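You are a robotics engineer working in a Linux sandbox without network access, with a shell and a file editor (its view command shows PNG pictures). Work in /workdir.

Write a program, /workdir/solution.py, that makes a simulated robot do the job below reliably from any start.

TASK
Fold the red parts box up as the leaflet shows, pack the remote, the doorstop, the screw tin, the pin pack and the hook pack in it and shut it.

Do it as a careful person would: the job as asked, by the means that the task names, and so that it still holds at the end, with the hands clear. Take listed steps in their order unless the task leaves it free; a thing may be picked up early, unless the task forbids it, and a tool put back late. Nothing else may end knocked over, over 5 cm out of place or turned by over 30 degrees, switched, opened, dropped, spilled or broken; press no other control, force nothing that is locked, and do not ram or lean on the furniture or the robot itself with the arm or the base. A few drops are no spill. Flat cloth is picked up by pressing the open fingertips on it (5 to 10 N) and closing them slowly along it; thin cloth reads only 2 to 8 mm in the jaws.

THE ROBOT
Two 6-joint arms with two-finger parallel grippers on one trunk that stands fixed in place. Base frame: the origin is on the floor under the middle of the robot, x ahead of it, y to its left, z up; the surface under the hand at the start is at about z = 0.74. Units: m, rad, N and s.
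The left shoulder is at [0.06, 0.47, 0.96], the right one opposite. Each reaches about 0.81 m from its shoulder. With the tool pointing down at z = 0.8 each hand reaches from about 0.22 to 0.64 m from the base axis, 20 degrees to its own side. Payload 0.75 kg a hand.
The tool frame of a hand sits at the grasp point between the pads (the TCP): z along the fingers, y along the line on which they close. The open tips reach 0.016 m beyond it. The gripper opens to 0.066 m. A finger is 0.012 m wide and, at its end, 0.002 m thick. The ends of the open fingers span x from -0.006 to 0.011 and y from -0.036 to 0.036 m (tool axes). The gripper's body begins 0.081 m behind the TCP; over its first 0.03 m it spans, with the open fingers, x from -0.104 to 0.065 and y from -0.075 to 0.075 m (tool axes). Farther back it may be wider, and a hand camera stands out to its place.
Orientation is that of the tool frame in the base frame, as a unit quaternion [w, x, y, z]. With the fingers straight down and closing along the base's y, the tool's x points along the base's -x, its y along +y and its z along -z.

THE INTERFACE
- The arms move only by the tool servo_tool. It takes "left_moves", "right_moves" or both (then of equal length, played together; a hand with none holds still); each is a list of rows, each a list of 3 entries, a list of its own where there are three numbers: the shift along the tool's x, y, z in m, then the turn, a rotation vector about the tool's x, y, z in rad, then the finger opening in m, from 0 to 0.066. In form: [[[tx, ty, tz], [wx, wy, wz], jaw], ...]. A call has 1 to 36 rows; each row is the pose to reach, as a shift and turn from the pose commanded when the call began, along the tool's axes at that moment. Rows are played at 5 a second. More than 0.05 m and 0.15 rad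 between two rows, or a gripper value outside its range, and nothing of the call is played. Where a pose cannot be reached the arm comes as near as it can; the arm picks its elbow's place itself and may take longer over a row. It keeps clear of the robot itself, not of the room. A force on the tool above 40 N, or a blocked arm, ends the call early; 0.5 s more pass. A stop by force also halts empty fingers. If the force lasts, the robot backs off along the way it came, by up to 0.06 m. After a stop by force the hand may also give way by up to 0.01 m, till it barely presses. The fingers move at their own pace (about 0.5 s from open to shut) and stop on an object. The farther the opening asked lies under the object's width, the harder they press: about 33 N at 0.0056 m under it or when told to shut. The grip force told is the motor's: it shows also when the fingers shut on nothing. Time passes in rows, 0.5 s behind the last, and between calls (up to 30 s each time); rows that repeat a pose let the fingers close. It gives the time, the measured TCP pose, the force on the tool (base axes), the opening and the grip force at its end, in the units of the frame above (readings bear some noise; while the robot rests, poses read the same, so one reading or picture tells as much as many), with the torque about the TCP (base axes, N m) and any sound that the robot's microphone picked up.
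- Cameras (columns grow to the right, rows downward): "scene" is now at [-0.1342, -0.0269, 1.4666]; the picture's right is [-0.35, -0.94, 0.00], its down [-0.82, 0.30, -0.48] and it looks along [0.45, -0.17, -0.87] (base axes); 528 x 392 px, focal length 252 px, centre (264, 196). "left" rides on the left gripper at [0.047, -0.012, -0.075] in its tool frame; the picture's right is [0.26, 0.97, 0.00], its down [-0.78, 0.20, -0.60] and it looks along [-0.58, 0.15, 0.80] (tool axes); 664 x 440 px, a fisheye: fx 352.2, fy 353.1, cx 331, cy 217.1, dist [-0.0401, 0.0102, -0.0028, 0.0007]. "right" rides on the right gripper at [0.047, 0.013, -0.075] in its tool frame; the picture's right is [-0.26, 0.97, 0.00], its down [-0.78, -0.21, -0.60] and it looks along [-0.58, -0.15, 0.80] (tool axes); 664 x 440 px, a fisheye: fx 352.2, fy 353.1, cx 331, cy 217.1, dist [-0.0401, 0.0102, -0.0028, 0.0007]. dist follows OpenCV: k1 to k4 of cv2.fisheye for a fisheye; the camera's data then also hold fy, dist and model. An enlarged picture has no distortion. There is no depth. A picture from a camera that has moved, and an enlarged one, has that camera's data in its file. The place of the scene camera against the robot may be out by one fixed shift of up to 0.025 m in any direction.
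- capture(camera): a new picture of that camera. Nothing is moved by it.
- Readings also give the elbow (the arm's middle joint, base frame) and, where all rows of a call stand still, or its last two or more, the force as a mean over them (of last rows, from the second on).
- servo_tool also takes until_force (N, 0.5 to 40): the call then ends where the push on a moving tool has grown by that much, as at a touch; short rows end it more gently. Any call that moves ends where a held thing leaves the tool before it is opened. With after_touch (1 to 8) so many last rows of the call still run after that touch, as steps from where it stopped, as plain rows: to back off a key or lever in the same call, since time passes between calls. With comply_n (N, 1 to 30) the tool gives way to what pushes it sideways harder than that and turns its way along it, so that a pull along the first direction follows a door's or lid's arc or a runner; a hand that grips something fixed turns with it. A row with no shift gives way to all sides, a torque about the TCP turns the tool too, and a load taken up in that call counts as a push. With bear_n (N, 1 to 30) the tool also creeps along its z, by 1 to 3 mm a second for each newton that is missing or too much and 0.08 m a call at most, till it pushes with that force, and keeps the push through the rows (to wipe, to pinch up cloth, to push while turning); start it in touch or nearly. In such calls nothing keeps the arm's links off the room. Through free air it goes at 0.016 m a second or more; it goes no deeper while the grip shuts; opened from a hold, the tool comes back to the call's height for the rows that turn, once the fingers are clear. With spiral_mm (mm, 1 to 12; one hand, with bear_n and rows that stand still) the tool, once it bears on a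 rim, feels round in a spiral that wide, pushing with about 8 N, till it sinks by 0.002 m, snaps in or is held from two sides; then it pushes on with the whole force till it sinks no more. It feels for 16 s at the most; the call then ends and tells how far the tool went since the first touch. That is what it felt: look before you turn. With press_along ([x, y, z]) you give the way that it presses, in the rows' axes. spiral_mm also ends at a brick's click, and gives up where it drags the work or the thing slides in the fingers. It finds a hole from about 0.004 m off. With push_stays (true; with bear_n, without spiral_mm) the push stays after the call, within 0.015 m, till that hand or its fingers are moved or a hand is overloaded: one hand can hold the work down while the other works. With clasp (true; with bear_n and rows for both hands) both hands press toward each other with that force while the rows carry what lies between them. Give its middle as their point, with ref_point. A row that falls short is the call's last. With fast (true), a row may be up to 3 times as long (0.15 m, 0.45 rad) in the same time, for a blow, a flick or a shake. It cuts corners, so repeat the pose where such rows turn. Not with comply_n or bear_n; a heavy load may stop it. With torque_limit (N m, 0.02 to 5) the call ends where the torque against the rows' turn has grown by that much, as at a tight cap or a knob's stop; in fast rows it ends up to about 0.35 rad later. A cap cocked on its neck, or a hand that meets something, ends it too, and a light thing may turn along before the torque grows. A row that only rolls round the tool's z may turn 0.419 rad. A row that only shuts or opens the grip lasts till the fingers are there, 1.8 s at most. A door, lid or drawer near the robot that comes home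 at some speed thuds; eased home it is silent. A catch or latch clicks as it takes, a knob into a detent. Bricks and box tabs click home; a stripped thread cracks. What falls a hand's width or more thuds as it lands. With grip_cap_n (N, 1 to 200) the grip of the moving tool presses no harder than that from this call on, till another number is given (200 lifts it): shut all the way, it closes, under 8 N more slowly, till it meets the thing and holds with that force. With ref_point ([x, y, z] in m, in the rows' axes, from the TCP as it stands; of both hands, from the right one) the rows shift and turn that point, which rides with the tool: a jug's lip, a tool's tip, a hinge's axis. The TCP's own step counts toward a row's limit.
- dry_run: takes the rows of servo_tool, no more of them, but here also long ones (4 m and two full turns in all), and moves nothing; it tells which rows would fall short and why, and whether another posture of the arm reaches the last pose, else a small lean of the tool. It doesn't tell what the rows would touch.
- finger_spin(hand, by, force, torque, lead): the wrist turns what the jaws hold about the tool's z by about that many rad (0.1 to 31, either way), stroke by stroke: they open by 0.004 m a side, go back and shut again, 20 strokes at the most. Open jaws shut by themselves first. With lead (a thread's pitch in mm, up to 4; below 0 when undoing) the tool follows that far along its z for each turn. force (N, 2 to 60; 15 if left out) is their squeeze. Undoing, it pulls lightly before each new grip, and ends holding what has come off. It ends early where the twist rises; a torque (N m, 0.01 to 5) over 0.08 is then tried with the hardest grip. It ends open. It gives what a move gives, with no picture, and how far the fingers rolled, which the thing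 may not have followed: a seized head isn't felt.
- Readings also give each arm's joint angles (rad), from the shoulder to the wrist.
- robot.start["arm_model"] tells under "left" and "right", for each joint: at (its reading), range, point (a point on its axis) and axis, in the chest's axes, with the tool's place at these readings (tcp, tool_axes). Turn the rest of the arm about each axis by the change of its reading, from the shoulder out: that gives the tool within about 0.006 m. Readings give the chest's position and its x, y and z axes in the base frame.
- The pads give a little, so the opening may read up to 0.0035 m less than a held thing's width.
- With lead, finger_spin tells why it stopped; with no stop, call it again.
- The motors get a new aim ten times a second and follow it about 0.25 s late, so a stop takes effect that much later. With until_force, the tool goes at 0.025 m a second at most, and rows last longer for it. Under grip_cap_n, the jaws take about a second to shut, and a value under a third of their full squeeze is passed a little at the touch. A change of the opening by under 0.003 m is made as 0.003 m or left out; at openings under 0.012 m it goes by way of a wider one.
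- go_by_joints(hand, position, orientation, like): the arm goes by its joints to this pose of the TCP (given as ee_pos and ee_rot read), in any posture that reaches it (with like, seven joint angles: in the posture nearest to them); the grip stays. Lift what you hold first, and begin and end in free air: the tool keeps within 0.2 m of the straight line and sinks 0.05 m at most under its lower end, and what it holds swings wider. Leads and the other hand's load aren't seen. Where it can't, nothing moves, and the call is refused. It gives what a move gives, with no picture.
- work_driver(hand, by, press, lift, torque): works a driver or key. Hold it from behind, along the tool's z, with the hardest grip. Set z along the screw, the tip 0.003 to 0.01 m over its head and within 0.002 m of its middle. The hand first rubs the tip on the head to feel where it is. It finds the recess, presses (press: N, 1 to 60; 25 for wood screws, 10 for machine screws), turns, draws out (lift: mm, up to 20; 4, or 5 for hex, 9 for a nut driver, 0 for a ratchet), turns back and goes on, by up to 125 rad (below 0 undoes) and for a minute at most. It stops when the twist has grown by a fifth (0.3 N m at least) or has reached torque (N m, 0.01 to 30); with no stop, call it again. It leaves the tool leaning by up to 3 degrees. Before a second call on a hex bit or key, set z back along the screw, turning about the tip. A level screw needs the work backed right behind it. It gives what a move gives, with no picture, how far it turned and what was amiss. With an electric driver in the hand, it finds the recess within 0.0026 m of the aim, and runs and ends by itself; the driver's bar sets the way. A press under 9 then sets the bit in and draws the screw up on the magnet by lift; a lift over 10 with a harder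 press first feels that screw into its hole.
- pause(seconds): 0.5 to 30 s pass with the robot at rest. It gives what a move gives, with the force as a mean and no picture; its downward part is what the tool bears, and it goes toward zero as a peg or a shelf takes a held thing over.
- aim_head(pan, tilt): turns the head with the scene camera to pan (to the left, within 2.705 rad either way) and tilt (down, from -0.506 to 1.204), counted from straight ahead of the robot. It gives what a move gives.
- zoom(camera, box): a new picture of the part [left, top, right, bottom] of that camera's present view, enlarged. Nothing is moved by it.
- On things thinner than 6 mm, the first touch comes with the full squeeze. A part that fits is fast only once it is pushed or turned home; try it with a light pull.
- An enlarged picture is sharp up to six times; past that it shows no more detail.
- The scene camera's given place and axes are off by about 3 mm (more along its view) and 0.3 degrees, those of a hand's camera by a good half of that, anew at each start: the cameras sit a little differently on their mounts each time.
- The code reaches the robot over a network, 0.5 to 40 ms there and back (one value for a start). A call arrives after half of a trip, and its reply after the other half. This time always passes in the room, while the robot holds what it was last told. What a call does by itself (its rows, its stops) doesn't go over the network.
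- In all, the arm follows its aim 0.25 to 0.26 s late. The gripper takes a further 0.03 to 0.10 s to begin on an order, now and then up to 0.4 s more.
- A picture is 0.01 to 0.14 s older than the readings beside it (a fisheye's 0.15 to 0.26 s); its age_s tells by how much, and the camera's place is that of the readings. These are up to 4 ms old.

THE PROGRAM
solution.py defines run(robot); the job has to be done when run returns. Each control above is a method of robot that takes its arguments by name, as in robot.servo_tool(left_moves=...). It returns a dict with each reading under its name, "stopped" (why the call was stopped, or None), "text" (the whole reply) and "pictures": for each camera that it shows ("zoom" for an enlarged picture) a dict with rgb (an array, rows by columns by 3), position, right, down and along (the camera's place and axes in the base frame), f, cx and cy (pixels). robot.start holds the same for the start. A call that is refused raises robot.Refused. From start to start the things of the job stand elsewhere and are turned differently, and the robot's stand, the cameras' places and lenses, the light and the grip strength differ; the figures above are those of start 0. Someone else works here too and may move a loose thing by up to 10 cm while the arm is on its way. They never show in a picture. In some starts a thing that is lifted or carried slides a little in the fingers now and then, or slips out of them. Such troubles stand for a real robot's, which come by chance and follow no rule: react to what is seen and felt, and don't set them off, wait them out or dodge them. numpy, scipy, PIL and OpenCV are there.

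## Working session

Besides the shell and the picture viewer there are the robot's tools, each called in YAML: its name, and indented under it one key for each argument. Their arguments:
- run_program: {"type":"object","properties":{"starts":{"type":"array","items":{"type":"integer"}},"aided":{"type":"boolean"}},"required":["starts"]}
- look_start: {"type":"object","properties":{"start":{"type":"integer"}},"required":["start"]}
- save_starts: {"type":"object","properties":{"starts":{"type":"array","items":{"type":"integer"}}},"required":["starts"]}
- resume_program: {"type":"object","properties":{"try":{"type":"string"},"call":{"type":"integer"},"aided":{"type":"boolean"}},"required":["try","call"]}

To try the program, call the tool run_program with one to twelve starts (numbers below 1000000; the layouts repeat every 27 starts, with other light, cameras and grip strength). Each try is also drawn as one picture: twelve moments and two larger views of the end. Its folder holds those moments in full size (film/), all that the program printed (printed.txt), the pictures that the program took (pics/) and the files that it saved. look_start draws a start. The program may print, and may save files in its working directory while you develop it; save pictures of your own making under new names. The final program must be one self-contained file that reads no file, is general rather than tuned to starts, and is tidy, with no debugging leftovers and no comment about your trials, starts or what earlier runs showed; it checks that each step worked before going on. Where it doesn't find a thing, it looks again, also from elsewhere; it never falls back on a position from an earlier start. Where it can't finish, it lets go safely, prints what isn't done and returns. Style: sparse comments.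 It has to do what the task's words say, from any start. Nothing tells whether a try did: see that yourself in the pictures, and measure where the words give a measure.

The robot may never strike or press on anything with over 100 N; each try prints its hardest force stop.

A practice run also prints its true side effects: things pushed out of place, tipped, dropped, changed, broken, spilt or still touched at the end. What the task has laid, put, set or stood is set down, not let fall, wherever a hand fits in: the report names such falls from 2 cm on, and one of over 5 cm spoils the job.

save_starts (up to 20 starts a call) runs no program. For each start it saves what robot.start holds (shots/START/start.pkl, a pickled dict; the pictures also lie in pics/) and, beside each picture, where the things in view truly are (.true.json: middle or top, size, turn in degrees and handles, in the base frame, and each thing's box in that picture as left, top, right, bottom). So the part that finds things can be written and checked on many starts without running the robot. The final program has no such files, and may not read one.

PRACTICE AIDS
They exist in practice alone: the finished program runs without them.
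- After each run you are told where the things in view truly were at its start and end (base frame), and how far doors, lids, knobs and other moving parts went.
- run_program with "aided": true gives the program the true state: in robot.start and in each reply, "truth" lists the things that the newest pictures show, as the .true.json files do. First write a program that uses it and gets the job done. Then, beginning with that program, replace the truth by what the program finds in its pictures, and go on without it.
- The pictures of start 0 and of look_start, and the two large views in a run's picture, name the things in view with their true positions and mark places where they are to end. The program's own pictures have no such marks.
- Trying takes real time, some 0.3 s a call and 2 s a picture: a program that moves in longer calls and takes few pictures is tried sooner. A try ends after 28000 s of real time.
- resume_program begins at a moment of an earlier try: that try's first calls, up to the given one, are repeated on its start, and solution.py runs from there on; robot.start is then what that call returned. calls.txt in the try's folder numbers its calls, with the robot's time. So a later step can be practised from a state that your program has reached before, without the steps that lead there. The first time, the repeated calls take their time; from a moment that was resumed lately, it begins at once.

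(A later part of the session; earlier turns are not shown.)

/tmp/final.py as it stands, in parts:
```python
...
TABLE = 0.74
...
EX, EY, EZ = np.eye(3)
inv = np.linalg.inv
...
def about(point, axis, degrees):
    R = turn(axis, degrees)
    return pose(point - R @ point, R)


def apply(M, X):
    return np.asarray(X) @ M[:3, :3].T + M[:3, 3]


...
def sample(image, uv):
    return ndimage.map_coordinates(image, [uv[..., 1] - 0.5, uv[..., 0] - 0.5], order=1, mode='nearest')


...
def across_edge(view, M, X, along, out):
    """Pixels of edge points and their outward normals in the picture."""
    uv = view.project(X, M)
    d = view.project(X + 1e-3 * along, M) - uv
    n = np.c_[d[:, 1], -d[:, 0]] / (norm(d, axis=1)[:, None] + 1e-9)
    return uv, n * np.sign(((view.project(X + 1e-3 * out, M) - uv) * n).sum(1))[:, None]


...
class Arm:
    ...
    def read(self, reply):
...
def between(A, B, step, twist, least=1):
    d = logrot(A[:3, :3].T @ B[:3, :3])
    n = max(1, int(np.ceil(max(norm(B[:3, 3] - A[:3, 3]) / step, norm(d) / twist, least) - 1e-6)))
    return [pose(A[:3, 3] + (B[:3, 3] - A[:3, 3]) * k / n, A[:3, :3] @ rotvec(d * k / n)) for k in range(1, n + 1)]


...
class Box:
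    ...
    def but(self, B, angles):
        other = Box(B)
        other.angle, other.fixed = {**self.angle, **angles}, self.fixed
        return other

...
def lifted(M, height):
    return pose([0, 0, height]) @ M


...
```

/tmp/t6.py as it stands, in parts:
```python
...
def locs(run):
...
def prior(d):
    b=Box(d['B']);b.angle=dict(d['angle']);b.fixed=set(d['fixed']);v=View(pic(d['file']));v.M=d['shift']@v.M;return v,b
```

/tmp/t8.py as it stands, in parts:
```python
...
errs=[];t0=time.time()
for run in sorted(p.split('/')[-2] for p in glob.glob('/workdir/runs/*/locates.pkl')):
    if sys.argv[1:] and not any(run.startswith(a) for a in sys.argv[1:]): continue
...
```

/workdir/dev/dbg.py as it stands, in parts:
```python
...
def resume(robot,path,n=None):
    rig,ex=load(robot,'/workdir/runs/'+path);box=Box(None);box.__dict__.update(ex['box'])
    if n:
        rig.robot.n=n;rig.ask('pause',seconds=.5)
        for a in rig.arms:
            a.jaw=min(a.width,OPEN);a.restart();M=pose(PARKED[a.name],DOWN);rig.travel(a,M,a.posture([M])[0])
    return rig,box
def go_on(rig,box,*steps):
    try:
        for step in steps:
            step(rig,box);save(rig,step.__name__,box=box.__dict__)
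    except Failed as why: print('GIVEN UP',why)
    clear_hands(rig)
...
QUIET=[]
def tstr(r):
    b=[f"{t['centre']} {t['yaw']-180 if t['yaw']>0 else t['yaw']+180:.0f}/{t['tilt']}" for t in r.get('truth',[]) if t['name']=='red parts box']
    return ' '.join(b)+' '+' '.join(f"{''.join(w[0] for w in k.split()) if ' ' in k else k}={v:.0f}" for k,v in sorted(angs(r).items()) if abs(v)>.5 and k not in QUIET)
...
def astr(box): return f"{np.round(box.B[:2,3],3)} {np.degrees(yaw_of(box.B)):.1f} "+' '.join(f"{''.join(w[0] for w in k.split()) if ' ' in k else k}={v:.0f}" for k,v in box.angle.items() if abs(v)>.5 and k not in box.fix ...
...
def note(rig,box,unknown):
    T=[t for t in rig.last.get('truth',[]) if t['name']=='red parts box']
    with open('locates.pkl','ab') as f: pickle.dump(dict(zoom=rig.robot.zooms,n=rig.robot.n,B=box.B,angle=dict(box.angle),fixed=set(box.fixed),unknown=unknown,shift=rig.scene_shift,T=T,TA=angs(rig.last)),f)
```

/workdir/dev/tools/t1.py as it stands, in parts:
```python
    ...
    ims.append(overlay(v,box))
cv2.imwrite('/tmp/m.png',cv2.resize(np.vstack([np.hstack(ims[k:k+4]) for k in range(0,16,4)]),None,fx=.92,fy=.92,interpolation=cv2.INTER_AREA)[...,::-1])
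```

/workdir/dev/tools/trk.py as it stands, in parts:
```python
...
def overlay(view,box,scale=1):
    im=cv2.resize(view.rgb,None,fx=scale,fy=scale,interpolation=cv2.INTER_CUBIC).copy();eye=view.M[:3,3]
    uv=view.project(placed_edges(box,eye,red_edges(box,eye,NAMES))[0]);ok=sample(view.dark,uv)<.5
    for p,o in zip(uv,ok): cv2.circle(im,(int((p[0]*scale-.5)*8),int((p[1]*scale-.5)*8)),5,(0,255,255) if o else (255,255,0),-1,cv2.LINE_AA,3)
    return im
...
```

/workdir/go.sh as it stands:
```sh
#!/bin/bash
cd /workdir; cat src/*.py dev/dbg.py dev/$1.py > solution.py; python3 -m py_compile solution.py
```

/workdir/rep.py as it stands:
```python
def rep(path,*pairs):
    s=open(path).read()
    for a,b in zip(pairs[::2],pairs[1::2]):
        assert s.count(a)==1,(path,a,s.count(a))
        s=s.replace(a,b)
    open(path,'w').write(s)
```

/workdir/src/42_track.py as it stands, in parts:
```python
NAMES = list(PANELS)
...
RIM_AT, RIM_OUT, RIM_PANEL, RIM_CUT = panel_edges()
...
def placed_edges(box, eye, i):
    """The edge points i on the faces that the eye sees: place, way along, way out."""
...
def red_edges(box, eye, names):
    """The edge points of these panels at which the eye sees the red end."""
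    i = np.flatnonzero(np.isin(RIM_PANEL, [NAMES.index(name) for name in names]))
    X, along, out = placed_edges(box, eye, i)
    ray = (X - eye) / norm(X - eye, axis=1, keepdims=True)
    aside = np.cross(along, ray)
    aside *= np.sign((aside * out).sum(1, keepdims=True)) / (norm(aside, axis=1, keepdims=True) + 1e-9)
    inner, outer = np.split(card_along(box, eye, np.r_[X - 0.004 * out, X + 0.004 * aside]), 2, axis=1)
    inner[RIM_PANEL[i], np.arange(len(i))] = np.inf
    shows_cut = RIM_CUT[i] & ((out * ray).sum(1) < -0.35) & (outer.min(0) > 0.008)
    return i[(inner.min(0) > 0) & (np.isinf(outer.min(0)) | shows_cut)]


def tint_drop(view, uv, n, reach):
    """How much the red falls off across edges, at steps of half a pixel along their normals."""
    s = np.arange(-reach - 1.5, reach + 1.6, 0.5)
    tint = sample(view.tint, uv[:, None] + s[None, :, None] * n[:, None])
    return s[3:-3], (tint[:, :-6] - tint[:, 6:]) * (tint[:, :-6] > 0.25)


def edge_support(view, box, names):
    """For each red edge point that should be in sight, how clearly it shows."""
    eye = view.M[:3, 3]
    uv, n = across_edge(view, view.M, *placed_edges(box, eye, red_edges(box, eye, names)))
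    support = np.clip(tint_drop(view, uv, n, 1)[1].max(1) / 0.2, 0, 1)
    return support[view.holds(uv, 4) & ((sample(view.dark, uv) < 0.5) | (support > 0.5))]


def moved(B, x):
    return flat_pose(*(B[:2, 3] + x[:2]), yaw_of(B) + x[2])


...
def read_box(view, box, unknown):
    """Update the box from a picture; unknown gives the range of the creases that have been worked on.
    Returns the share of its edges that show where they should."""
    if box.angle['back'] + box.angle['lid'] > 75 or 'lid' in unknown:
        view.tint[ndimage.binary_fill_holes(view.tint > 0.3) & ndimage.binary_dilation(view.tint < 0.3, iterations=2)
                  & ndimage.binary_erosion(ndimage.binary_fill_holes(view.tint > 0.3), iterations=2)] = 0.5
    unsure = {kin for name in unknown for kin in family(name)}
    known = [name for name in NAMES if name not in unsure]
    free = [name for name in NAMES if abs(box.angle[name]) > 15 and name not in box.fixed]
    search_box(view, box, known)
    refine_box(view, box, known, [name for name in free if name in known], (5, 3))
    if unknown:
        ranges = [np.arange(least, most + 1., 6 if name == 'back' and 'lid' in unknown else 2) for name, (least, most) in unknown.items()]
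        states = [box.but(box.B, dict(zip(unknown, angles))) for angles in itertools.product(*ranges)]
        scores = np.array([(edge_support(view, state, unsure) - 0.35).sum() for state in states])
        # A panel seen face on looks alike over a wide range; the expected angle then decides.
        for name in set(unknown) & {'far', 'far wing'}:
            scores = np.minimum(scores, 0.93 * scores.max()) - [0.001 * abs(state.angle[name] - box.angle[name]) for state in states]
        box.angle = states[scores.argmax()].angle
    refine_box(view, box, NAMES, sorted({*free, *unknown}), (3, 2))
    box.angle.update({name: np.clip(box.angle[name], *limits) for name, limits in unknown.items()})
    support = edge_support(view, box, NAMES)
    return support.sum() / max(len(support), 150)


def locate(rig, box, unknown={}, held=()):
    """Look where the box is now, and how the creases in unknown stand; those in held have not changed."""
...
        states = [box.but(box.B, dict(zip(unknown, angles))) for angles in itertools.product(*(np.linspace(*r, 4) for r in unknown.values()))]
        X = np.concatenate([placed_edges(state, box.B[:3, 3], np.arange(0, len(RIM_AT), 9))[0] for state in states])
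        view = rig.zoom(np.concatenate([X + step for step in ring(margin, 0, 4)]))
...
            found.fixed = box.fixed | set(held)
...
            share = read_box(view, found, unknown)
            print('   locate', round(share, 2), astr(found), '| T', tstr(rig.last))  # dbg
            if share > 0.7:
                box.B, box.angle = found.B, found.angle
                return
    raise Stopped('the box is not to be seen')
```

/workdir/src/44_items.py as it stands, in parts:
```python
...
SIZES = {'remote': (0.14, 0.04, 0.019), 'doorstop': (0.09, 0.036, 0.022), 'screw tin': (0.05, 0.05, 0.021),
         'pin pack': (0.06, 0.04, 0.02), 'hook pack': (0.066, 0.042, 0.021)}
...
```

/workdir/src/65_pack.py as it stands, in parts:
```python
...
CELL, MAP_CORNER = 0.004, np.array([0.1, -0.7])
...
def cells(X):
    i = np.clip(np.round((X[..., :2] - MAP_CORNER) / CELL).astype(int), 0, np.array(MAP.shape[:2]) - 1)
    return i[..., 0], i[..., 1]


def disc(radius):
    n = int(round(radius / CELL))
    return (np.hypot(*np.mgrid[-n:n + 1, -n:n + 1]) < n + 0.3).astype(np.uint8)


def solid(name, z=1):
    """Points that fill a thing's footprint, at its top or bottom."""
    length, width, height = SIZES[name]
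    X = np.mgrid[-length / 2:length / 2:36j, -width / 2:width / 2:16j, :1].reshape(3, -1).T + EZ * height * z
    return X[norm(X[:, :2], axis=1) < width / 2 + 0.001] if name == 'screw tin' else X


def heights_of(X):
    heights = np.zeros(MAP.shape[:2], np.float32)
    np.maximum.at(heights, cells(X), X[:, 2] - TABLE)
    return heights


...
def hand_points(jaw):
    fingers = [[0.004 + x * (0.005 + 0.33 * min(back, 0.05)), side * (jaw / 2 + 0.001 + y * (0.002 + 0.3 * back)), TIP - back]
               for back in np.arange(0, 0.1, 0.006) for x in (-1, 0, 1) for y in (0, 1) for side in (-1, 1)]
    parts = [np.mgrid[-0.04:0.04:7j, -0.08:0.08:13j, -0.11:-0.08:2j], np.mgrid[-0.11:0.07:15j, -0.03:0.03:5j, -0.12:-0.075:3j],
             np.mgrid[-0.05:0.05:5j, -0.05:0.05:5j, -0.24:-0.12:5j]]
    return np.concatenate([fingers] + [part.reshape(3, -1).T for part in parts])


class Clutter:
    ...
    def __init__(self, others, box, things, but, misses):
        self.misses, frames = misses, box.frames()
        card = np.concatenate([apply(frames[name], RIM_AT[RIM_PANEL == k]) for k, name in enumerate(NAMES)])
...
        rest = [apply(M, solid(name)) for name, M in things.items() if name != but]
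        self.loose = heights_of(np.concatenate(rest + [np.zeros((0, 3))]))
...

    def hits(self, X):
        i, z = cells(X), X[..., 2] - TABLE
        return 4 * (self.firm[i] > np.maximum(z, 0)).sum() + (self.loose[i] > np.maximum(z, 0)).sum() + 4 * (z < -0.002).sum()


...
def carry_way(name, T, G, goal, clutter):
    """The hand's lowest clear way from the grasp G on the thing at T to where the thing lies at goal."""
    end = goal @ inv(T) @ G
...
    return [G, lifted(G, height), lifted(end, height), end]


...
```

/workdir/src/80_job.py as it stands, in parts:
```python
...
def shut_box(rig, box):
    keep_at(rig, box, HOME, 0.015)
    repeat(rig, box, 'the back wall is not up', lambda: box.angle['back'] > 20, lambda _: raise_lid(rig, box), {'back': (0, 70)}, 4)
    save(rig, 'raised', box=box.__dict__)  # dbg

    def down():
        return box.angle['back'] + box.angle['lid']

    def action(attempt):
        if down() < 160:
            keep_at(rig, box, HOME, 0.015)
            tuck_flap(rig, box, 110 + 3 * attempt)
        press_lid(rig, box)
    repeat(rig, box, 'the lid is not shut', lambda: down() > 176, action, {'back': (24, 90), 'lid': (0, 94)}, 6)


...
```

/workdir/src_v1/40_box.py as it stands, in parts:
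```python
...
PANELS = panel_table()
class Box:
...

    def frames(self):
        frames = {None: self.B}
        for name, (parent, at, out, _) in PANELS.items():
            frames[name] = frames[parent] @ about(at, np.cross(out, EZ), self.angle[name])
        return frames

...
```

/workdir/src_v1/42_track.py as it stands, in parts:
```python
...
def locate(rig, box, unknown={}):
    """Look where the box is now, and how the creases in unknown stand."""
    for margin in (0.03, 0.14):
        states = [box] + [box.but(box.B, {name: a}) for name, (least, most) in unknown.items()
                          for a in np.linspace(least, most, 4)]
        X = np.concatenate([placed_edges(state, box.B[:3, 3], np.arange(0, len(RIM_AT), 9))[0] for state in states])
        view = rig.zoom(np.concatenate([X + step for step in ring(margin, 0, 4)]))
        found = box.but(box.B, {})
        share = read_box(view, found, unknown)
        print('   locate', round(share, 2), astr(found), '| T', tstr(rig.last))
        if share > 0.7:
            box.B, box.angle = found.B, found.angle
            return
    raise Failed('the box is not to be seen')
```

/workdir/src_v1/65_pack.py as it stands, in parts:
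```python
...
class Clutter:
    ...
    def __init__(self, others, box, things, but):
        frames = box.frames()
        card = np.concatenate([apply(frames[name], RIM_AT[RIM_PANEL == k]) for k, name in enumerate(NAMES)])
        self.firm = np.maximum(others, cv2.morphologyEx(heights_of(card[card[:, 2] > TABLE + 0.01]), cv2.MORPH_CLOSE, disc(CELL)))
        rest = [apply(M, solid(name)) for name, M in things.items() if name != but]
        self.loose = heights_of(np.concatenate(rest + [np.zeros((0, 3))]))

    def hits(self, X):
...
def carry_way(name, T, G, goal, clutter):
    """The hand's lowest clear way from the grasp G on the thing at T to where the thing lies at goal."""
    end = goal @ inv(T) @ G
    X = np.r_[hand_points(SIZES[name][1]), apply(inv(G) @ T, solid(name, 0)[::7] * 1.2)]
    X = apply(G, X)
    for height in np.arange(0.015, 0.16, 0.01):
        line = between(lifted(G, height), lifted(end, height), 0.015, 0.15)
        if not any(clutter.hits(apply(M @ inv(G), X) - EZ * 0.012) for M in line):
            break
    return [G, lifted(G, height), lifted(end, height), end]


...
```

```bash
cd /workdir; cat > /tmp/ed.py <<'EOF'
import sys; sys.path.insert(0,'/workdir')
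from rep import rep
rep('/workdir/src/65_pack.py',
'''        self.firm = np.maximum(others, cv2.morphologyEx(heights_of(card[card[:, 2] > TABLE + 0.01]), cv2.MORPH_CLOSE, disc(CELL)))
        rest = [apply(M, solid(name)) for name, M in things.items() if name != but]
        self.loose = heights_of(np.concatenate(rest + [np.zeros((0, 3))]))
''',
'''        card = heights_of(card[card[:, 2] > TABLE + 0.01])
        self.firm = np.maximum(others, cv2.morphologyEx(card, cv2.MORPH_CLOSE, disc(CELL)))
        rest = [apply(M, solid(name)) for name, M in things.items() if name != but]
        self.loose = heights_of(np.concatenate(rest + [np.zeros((0, 3))]))
        self.shunned = np.max([cv2.dilate(others, disc(0.008)), cv2.dilate(card, disc(0.024)), cv2.dilate(self.loose, disc(0.012))], axis=0)
''',
'''    X = np.r_[hand_points(SIZES[name][1]), apply(inv(G) @ T, solid(name, 0)[::7] * 1.2)]
    X = apply(G, X)
    for height in np.arange(0.015, 0.16, 0.01):
        line = between(lifted(G, height), lifted(end, height), 0.015, 0.15)
        if not any(clutter.hits(apply(M @ inv(G), X) - EZ * 0.012) for M in line):
            break
    return''',
'''    X = np.r_[hand_points(SIZES[name][1]), apply(inv(G) @ T, solid(name, 0))]
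    X = np.concatenate([apply(M, X) for M in [G] + between(G, end, 0.01, 0.1)])
    height = min((TABLE + clutter.shunned[cells(X)] - X[:, 2]).max(), 0.14) + 0.015
    return''')
rep('/workdir/src/42_track.py',
'''    for margin in (0.03, 0.14):
        states''','''    for margin, turns in ((0.03, [0]), (0.14, [0, 0.8, -0.8])):
        states''',
'''        found = box.but(box.B, {})
        found.fixed = box.fixed | set(held)
        note(rig, found, unknown)  # dbg
        share = read_box(view, found, unknown)
        print('   locate', round(share, 2), astr(found), '| T', tstr(rig.last))  # dbg
        if share > 0.7:
            box.B, box.angle = found.B, found.angle
            return
''','''        for yaw in turns:
            found = box.but(moved(box.B, [0, 0, yaw]), {})
            found.fixed = box.fixed | set(held)
            note(rig, found, unknown) if not yaw else 0  # dbg
            share = read_box(view, found, unknown)
            print('   locate', round(share, 2), astr(found), '| T', tstr(rig.last))  # dbg
            if share > 0.7:
                box.B, box.angle = found.B, found.angle
                return
''')
EOF
python3 /tmp/ed.py; cat /tmp/trk.py | head -30; cat /tmp/t8.py | head -30
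```

```text
exec(open('/tmp/pre.py').read())
import time
from PIL import Image
def pic(path):
    d=json.load(open(path.replace('.png','.json')));d={k:np.array(v) if isinstance(v,list) else v for k,v in d.items()}
    d['rgb']=np.array(Image.open(path).convert('RGB'));return d
def overlay(view,box,scale=1):
    im=cv2.resize(view.rgb,None,fx=scale,fy=scale,interpolation=cv2.INTER_CUBIC).copy();eye=view.M[:3,3]
    uv=view.project(placed_edges(box,eye,red_edges(box,eye,NAMES))[0]);ok=sample(view.dark,uv)<.5
    for p,o in zip(uv,ok): cv2.circle(im,(int((p[0]*scale-.5)*8),int((p[1]*scale-.5)*8)),5,(0,255,255) if o else (255,255,0),-1,cv2.LINE_AA,3)
    return im
def mkview(d):
    M=d['M'];p=dict(rgb=d['rgb'],position=M[:3,3],right=M[:3,0],down=M[:3,1],along=M[:3,2],f=d['f'][0],fy=d['f'][1],cx=d['c'][0],cy=d['c'][1])
    if d['k'] is not None: p.update(model='fisheye',dist=d['k'])
    v=View(p);v.given=d.get('given');return v
STARTS=[0,2,6,7,10,12,13,15,18,19]
def data(s): return pickle.load(open(f'/workdir/runs/057_start{s}/data.pkl','rb'))
exec(open('/tmp/t6.py').read())
import sys
errs=[];t0=time.time()
for run in sorted(p.split('/')[-2] for p in glob.glob('/workdir/runs/*/locates.pkl')):
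    if sys.argv[1:] and not any(run.startswith(a) for a in sys.argv[1:]): continue
    try: L=locs(run)
    except Exception as e: print(run,'skip',e);continue
    o=[]
    for k,d in enumerate(L):
        if not d['unknown']: continue
        T=dict(L[k+1]['TA']) if k+1<len(L) else {};T.update(d['TA'])
        v,b=prior(d);q=read_box(v,b,d['unknown'])
        for n in d['unknown']:
            if n in T:
                e=b.angle[n]-T[n];errs.append((n,e))
                if abs(e)>3.5: o.append(f"{d['file'].split('/')[-1][:-9]} {n}={b.angle[n]:.0f}(T{T[n]:.0f}) q{q:.2f}")
    print(run,len(L),' | '.join(o),flush=True)
for n in NAMES:
    e=np.array([x for m,x in errs if m==n])
    if len(e): print(f'{n:15s} n={len(e)} mean {e.mean():.1f} sd {e.std():.1f} max {abs(e).max():.0f}')
print(time.time()-t0)
```

```bash
cd /workdir; cat /tmp/t6.py; cat > /tmp/t10.py <<'EOF'
exec(open('/tmp/t6.py').read())
L=locs('079_start30')
for d in L[-2:]:
    for yaw in (0,.8,-.8):
        t0=time.time();v,b=prior(d);b.B=moved(b.B,[0,0,yaw]);q=read_box(v,b,d['unknown']);print(d['file'].split('/')[-1],yaw,round(q,2),astr(b),round(time.time()-t0,1))
EOF
python3 /tmp/t10.py
```

```text
exec(open('/tmp/trk.py').read())
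def locs(run):
    out=[]
    with open(f'/workdir/runs/{run}/locates.pkl','rb') as f:
        while True:
            try: out.append(pickle.load(f))
            except EOFError: break
    zs=sorted(glob.glob(f'/workdir/runs/{run}/pics/*_zoom.png'),key=lambda f:int(f.split('/')[-1].split('_')[0]))
    for d in out:
        d['file']=zs[d['zoom']-1]
    return out
def prior(d):
    b=Box(d['B']);b.angle=dict(d['angle']);b.fixed=set(d['fixed']);v=View(pic(d['file']));v.M=d['shift']@v.M;return v,b
806_zoom.png 0 0.21 [ 0.496 -0.308] -37.7 near=87 nbe=90 far=98 fbe=89 0.3
806_zoom.png 0.8 0.88 [ 0.31  -0.173] 52.4 near=91 nbe=88 far=91 fbe=90 0.3
806_zoom.png -0.8 0.37 [ 0.323 -0.173] -37.4 near=90 nbe=96 far=91 fbe=90 0.3
807_zoom.png 0 0.22 [ 0.482 -0.306] -36.1 near=83 nbe=90 far=85 fbe=90 0.4
807_zoom.png 0.8 0.89 [ 0.311 -0.172] 52.1 near=90 nbe=89 far=92 fbe=90 0.3
807_zoom.png -0.8 0.39 [ 0.323 -0.173] -37.5 near=90 nbe=96 far=90 fbe=90 0.3
```

```bash
cd /workdir; cat > dev/e35.py <<'EOF'


def run(robot):
    rig,box=resume(robot,'079_start30/ck_fold_lid_edges.pkl',704)
    QUIET.extend(['front','inner','top','near front ear','far front ear','near back ear','far back ear','near','far'])
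    go_on(rig,box,pack_things,shut_box)
EOF
./go.sh e35
```

```text
(no output)
```

resume_program:
  try: "079_start30"
  call: 704
  aided: true

```text
start 30: the program ran to its end; ended at 1389 s after 180 calls; force stops 0; side effects: none; picture: runs/080_start30/film.png
truly, at the start (base frame, m): red parts box middle [0.464, -0.28, 0.741], turned -157.0 degrees; remote middle [0.345, 0.003, 0.749], turned -79.0 degrees; red parts box inside top [0.465, -0.281, 0.743], turned -157.0 degrees; doorstop middle [0.602, 0.108, 0.751], turned 44.0 degrees; screw tin middle [0.411, 0.081, 0.75], turned 95.0 degrees; pin pack middle [0.307, 0.135, 0.75], turned 117.0 degrees; hook pack middle [0.572, -0.055, 0.75], turned -132.0 degrees; red parts box front wall middle [0.418, -0.171, 0.741], turned to -0.0 degrees (shut 90.0, open 0.0); red parts box wall top middle [0.407, -0.143, 0.741], turned to -0.0 degrees (shut 90.0, open 0.0); top hub middle [0.33, 0.24, 0.756], turned 90.0 degrees; red parts box inner wall middle [0.396, -0.116, 0.741], turned to -0.0 degrees (shut 90.0, open 0.0); red parts box right front ear middle [0.301, -0.221, 0.741], turned to -0.0 degrees (shut 90.0, open 0.0); new brake middle [0.44, 0.24, 0.756], turned 90.0 degrees; red parts box right side middle [0.346, -0.329, 0.741], turned to 0.0 degrees (shut 90.0, open 0.0); red parts box left front ear middle [0.537, -0.122, 0.741], turned to -0.0 degrees (shut 90.0, open 0.0); narrow film roll middle [0.54, 0.24, 0.79], turned 90.0 degrees
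truly, at the end (base frame, m): red parts box middle [0.386, -0.18, 0.741], turned -178.0 degrees; remote middle [0.448, -0.178, 0.752], turned 6.0 degrees; red parts box inside top [0.386, -0.181, 0.743], turned -178.0 degrees; doorstop middle [0.386, -0.159, 0.754], turned 92.0 degrees; screw tin middle [0.397, -0.237, 0.753], turned 11.0 degrees; pin pack middle [0.331, -0.144, 0.753], turned -178.0 degrees; hook pack middle [0.334, -0.221, 0.753], turned -177.0 degrees; worn brake middle [0.33, 0.425, 0.756], turned 90.0 degrees; tension knob middle [0.33, 0.33, 0.752], turned 90.0 degrees; top hub middle [0.33, 0.24, 0.756], turned 90.0 degrees; film dispenser stand middle [0.455, 0.375, 0.817], turned -90.0 degrees; scrap tray middle [0.48, 0.528, 0.754], turned -90.0 degrees; new brake middle [0.44, 0.24, 0.756], turned 90.0 degrees
truly, parts that move: red parts box front wall turns from 90 (shut) to 0 (open) degrees: -0 at the start, -1.9 to 91.6 on the way, 89.6 at the end; red parts box wall top turns from 90 (shut) to 0 (open) degrees: -0 at the start, -0.2 to 80.2 on the way, 78.5 at the end; red parts box inner wall turns from 90 (shut) to 0 (open) degrees: -0 at the start, -0 to 154.8 on the way, 100.6 at the end; red parts box right front ear turns from 90 (shut) to 0 (open) degrees: -0 at the start, -16.7 to 155.8 on the way, 89.6 at the end; red parts box right side turns from 90 (shut) to 0 (open) degrees: 0 at the start, 0 to 142.3 on the way, 88.6 at the end; red parts box left front ear turns from 90 (shut) to 0 (open) degrees: -0 at the start, -5.7 to 149.5 on the way, 89.6 at the end; red parts box left side turns from 90 (shut) to 0 (open) degrees: 0 at the start, 0 to 137.4 on the way, 90 at the end; red parts box right lid wing turns from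 90 (shut) to 0 (open) degrees: 0 at the start, 0 to 157.8 on the way, 91.4 at the end
10.    2.5] -1.0 [-0.3 -1.3  1.4]       [0.386, -0.18, 0.741] 2/0 back=90 flap=113 lid=68
   tuck [ 72.  110.    1.9] -1.2 [-0.4 -1.8  1. ]       [0.386, -0.18, 0.741] 2/0 back=90 flap=114 lid=72
   tuck [ 76.  110.    1.2] -1.1 [-0.1 -1.9  0.9]       [0.386, -0.18, 0.741] 2/0 back=90 flap=115 lid=77
   tuck [ 79.  110.    0.6] 0.4 [ 0.  -1.   1.8]       [0.386, -0.18, 0.741] 2/0 back=89 flap=111 lid=81
STOP 861 servo_tool stopped in row 4 (left hand): the held thing left the tool; the commanded pose is now the measured one
eased    t=1349 l tip [ 3.3 73.5 70.3] off [ 0.3  0.5 -1.5] rot [-0.  -0.  -0.1] F [-9.2 13.5  3.8] w 0.0285 0.4
       [0.386, -0.18, 0.741] 2/0 back=90 flap=96 lid=81
on lid   t=1354 r tip [10.7 27.6 75.7] off [ 0.7  0.5 -1.1] rot [ 0.2 -0.1 -0.1] F [ 0.  -1.4  5. ] w 0.0501 0.0
       [0.386, -0.18, 0.741] 2/0 fw=90 flap=94 lid=83
press    t=1358 r tip [10.2 26.9 71.9] off [ 0.2 -0.7 -1.8] rot [ 0.   0.3 -0.3] F [1.8 0.5 4.4] w 0.0501 0.1
       [0.386, -0.18, 0.741] 2/0 fw=90 flap=91 lid=86 nw=92
press    t=1359 r tip [10.  27.8 66.8] off [ 0.  -0.7 -1.5] rot [ 0.2  0.3 -0.2] F [1.1 0.9 5.3] w 0.0501 0.0
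       [0.386, -0.18, 0.741] 2/0 fw=90 flap=90 lid=88 nw=92
press    t=1360 r tip [ 9.6 28.2 60.3] off [-0.4 -0.8 -2.7] rot [ 0.1  0.3 -0.3] F [2.9 0.7 4.3] w 0.0501 0.0
       [0.386, -0.18, 0.741] 2/0 fw=90 flap=88 lid=91 nw=91
press    t=1361 r tip [ 8.2 27.5 53.5] off [-1.8 -1.9 -4.1] rot [-0.1  0.4  0.2] F [ 0.4 -0.8  5. ] w 0.0501 0.0
       [0.386, -0.18, 0.741] 2/0 fw=90 flap=86 lid=94
   locate 0.68 [ 0.386 -0.185] 2.1 back=87 lid=92 near=88 nbe=90 far=90 fbe=90 | T [0.386, -0.18, 0.741] 2/0 
   locate 0.68 [ 0.386 -0.185] 2.0 back=86 lid=94 near=86 nbe=90 far=90 fbe=90 | T [0.386, -0.18, 0.741] 2/0 
   locate 0.39 [ 0.381 -0.202] 85.0 back=89 lid=42 near=88 nbe=90 far=93 fbe=90 | T [0.386, -0.18, 0.741] 2/0 
   locate 0.34 [ 0.395 -0.195] -8.9 back=84 lid=94 near=87 nbe=90 far=89 fbe=90 | T [0.386, -0.18, 0.741] 2/0 
   stopped: the box is not to be seen
   locate 0.68 [ 0.386 -0.185] 2.0 back=87 lid=92 near=88 nbe=90 far=90 fbe=90 | T [0.386, -0.18, 0.741] 2/0 
   locate 0.68 [ 0.386 -0.185] 2.0 back=86 lid=94 near=86 nbe=90 far=90 fbe=90 | T [0.386, -0.18, 0.741] 2/0 
   locate 0.43 [ 0.38  -0.201] 86.3 back=89 lid=41 near=88 nbe=90 far=93 fbe=90 | T [0.386, -0.18, 0.741] 2/0 
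   locate 0.34 [ 0.396 -0.193] -7.8 back=90 lid=92 near=87 nbe=90 far=91 fbe=90 | T [0.386, -0.18, 0.741] 2/0 
GIVEN UP the box is not to be seen
```

```bash
cd /workdir; cat > /tmp/t10.py <<'EOF'
exec(open('/tmp/t6.py').read())
ims=[]
def last(run):
    L=locs(run)
    if run.startswith('080'):
        zs=sorted(glob.glob(f'/workdir/runs/{run}/pics/*_zoom.png'),key=lambda f:int(f.split('/')[-1].split('_')[0]))
        return [L[-2]]
    return [d for d in L if 'lid' in d['unknown'] and 'back' in d['unknown']][:1]
for run in ['080_start30','079_start32','079_start28','079_start35','077_start37','077_start39','077_start42','077_start45']:
    for d in last(run):
        v,b=prior(d);q=read_box(v,b,d['unknown']);s=edge_support(v,b,NAMES);print(run,d['file'].split('/')[-1],round(q,2),len(s),round(s.mean(),2),astr(b))
        if len(ims)<4: ims.append(overlay(v,b,1))
cv2.imwrite('/tmp/m.png',np.vstack([np.hstack(ims[:2]),np.hstack(ims[2:4])])[...,::-1])
EOF
python3 /tmp/t10.py
```

```text
080_start30 947_zoom.png 0.68 281 0.68 [ 0.386 -0.185] 2.0 back=87 lid=92 near=88 nbe=90 far=90 fbe=90
079_start32 1003_zoom.png 0.64 294 0.64 [ 0.39  -0.177] -0.4 back=88 lid=92 near=86 nbe=90 far=90 fbe=90
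079_start28 971_zoom.png 0.8 296 0.8 [ 0.38  -0.175] 0.3 back=88 lid=92 near=88 nbe=91 far=90 fbe=90
079_start35 943_zoom.png 0.79 295 0.79 [ 0.389 -0.179] -0.3 back=88 lid=92 near=88 nbe=91 far=90 fbe=90
077_start37 919_zoom.png 0.8 298 0.8 [ 0.39  -0.175] 0.5 back=88 lid=91 near=88 nbe=91 far=90 fbe=90
077_start39 940_zoom.png 0.95 316 0.95 [ 0.386 -0.178] 0.5 back=88 lid=94 near=88 nbe=91 far=91 fbe=90
077_start42 934_zoom.png 0.81 308 0.81 [ 0.387 -0.177] 1.3 back=88 lid=91 near=88 nbe=90 far=89 fbe=89
077_start45 1037_zoom.png 0.81 291 0.81 [ 0.389 -0.179] -0.0 back=88 lid=92 near=88 nbe=91 far=90 fbe=90
```

View /tmp/m.png

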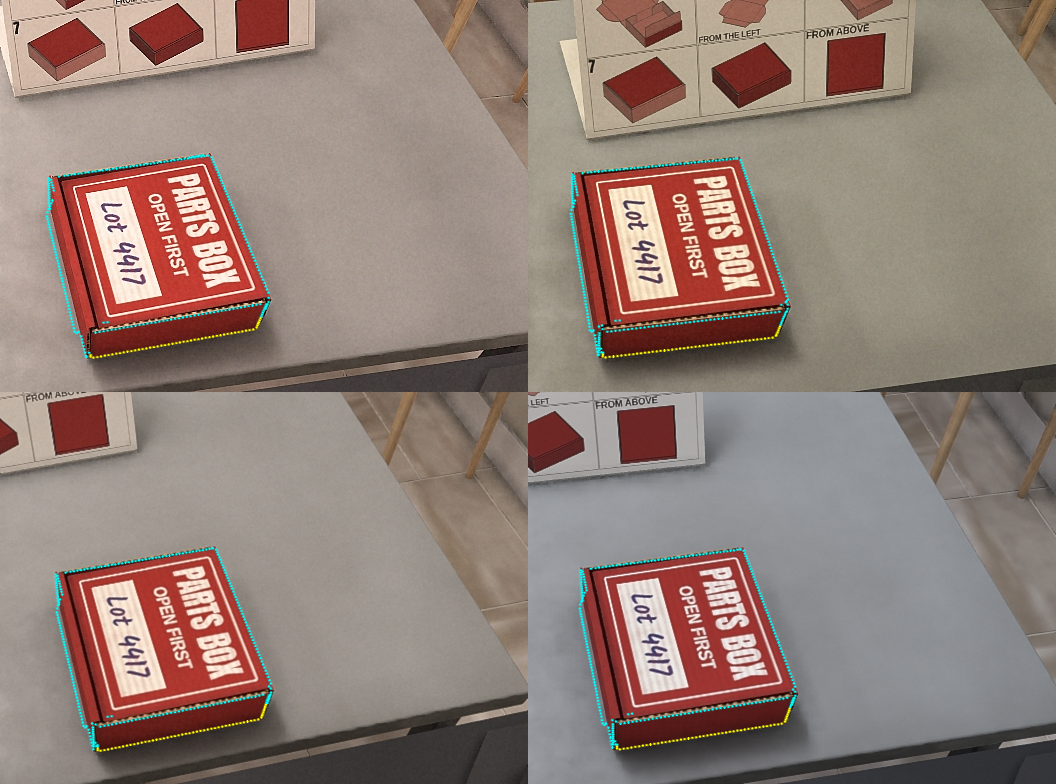

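```bash
cd /workdir; cat > /tmp/t10.py <<'EOF'
exec(open('/tmp/t6.py').read())
for run in ['080_start30','079_start32','079_start28','077_start39']:
    L=locs(run);d=L[-2] if run.startswith('080') else [d for d in L if 'lid' in d['unknown'] and 'back' in d['unknown']][0]
    v,b=prior(d);q=read_box(v,b,d['unknown']);o=[]
    eye=v.M[:3,3];i=red_edges(b,eye,NAMES);X,al,out=placed_edges(b,eye,i);uv,n=across_edge(v,v.M,X,al,out)
    s=np.clip(tint_drop(v,uv,n,1)[1].max(1)/.2,0,1);use=(sample(v.dark,uv)<.5)|(s>.5)
    for k in np.unique(RIM_PANEL[i]):
      for cut in (0,1):
        m=(RIM_PANEL[i]==k)&use&(RIM_CUT[i]==cut)
        if m.sum()>3: o.append(f"{NAMES[k]}{'*'*cut}:{m.sum()}/{s[m].mean():.2f}")
    print(run,round(q,2),' '.join(o))
EOF
python3 /tmp/t10.py
```

```text
080_start30 0.68 front:8/1.00 front*:14/0.93 top:5/0.47 back*:5/1.00 lid:88/1.00 lid*:5/0.62 flap*:47/0.07 near:59/0.99 near*:43/0.05 far*:6/1.00
079_start32 0.64 front:8/0.62 front*:25/0.70 top:8/0.55 lid:88/1.00 lid*:6/0.58 flap*:46/0.07 near:60/0.99 near*:43/0.01 near front ear*:4/0.49
079_start28 0.8 front:8/0.62 front*:25/0.70 top:8/0.57 back*:7/1.00 lid:88/1.00 lid*:6/0.60 flap*:46/0.07 near:61/0.99 near*:43/1.00
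077_start39 0.95 front:10/0.78 front*:25/0.69 top:9/0.53 back*:8/1.00 lid:74/1.00 flap*:42/1.00 near:61/1.00 near*:43/1.00 far*:39/1.00
```

```bash
cd /workdir; cat > /tmp/ed.py <<'EOF'
import sys; sys.path.insert(0,'/workdir')
from rep import rep
rep('/workdir/src/40_box.py',
'''    def frames(self):
        frames = {None: self.B}
        for name, (parent, at, out, _) in PANELS.items():
            frames[name] = frames[parent] @ about(at, np.cross(out, EZ), self.angle[name])
''','''    def lid_down(self):
        """The lid's angle against the floor: 180 when it is shut."""
        return self.angle['back'] + self.angle['lid']

    def frames(self):
        frames, angles = {None: self.B}, {**self.angle, 'flap': 87} if self.lid_down() > 174 else self.angle
        for name, (parent, at, out, _) in PANELS.items():
            frames[name] = frames[parent] @ about(at, np.cross(out, EZ), angles[name])
''')
rep('/workdir/src/42_track.py',
'''(outer.min(0) > 0.008)
''','''(outer.min(0) > 0.008) & (box.lid_down() < 160)
''',
'''    if box.angle['back'] + box.angle['lid'] > 75 or 'lid' in unknown:
        view.tint[ndimage.binary_fill_holes(view.tint > 0.3) & ndimage.binary_dilation(view.tint < 0.3, iterations=2)
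                  & ndimage.binary_erosion(ndimage.binary_fill_holes(view.tint > 0.3), iterations=2)] = 0.5
''','''    if box.lid_down() > 75 or 'lid' in unknown:
        # The print on the lid's outside counts as red.
        within = ndimage.binary_erosion(ndimage.binary_fill_holes(view.tint > 0.3), iterations=2)
        view.tint[within & ndimage.binary_dilation(view.tint < 0.3, iterations=2)] = 0.5
''')
rep('/workdir/src/80_job.py',
'''    def down():
        return box.angle['back'] + box.angle['lid']

''','',
'''if down() < 160:''','''if box.lid_down() < 160:''',
'''lambda: down() > 176''','''lambda: box.lid_down() > 176''')
EOF
python3 /tmp/ed.py; cat > /tmp/t10.py <<'EOF'
exec(open('/tmp/t6.py').read())
for run in sorted(p.split('/')[-2] for p in glob.glob('/workdir/runs/*/locates.pkl')):
    try: L=locs(run)
    except Exception as e: continue
    for d in [d for d in L if 'lid' in d['unknown']][:4]:
        v,b=prior(d);q=read_box(v,b,d['unknown']);print(run,round(q,2),{k:round(float(b.angle[k])) for k in d['unknown']},{k:round(d['TA'][k]) for k in ('back','lid','flap') if k in d['TA']})
EOF
python3 /tmp/t10.py
```

```text
070_start2 0.92 {'lid': 69, 'flap': 67} {'lid': 68, 'flap': 65}
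070_start2 0.77 {'back': 89, 'lid': 83} {}
070_start2 0.97 {'back': 89, 'lid': 91} {}
070_start7 0.89 {'lid': 69, 'flap': 68} {'lid': 68, 'flap': 67}
070_start7 0.86 {'back': 87, 'lid': 92} {}
076_start13 0.81 {'lid': 69, 'flap': 73} {'lid': 69, 'flap': 69}
076_start13 0.85 {'back': 89, 'lid': 90} {}
076_start9 0.65 {'lid': 69, 'flap': 73} {'lid': 69, 'flap': 65}
076_start9 0.83 {'lid': 69, 'flap': 72} {'lid': 69, 'flap': 65}
076_start9 0.85 {'back': 88, 'lid': 92} {}
077_start37 0.91 {'lid': 69, 'flap': 67} {'lid': 68, 'flap': 66}
077_start37 0.97 {'back': 88, 'lid': 91} {}
077_start39 0.94 {'lid': 69, 'flap': 71} {'lid': 68, 'flap': 70}
077_start39 0.97 {'back': 88, 'lid': 92} {}
077_start42 0.93 {'lid': 69, 'flap': 65} {'lid': 68, 'flap': 64}
077_start42 0.97 {'back': 88, 'lid': 91} {}
077_start45 0.96 {'lid': 70, 'flap': 70} {'lid': 69, 'flap': 70}
077_start45 0.97 {'back': 88, 'lid': 91} {}
079_start28 0.93 {'lid': 69, 'flap': 68} {'lid': 69, 'flap': 66}
079_start28 0.97 {'back': 88, 'lid': 92} {}
079_start32 0.93 {'lid': 70, 'flap': 68} {'lid': 69, 'flap': 67}
079_start32 0.97 {'back': 88, 'lid': 92} {}
079_start32 0.98 {'back': 88, 'lid': 91} {}
079_start35 0.97 {'lid': 70, 'flap': 67} {'lid': 69, 'flap': 65}
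079_start35 0.96 {'back': 88, 'lid': 91} {}
080_start30 0.96 {'lid': 69, 'flap': 64} {'lid': 68, 'flap': 67}
080_start30 0.98 {'back': 88, 'lid': 92} {}
080_start30 0.99 {'back': 88, 'lid': 91} {}
080_start30 0.98 {'back': 88, 'lid': 92} {}
```

```bash
cd /workdir; ./go.sh full
```

```text
(no output)
```

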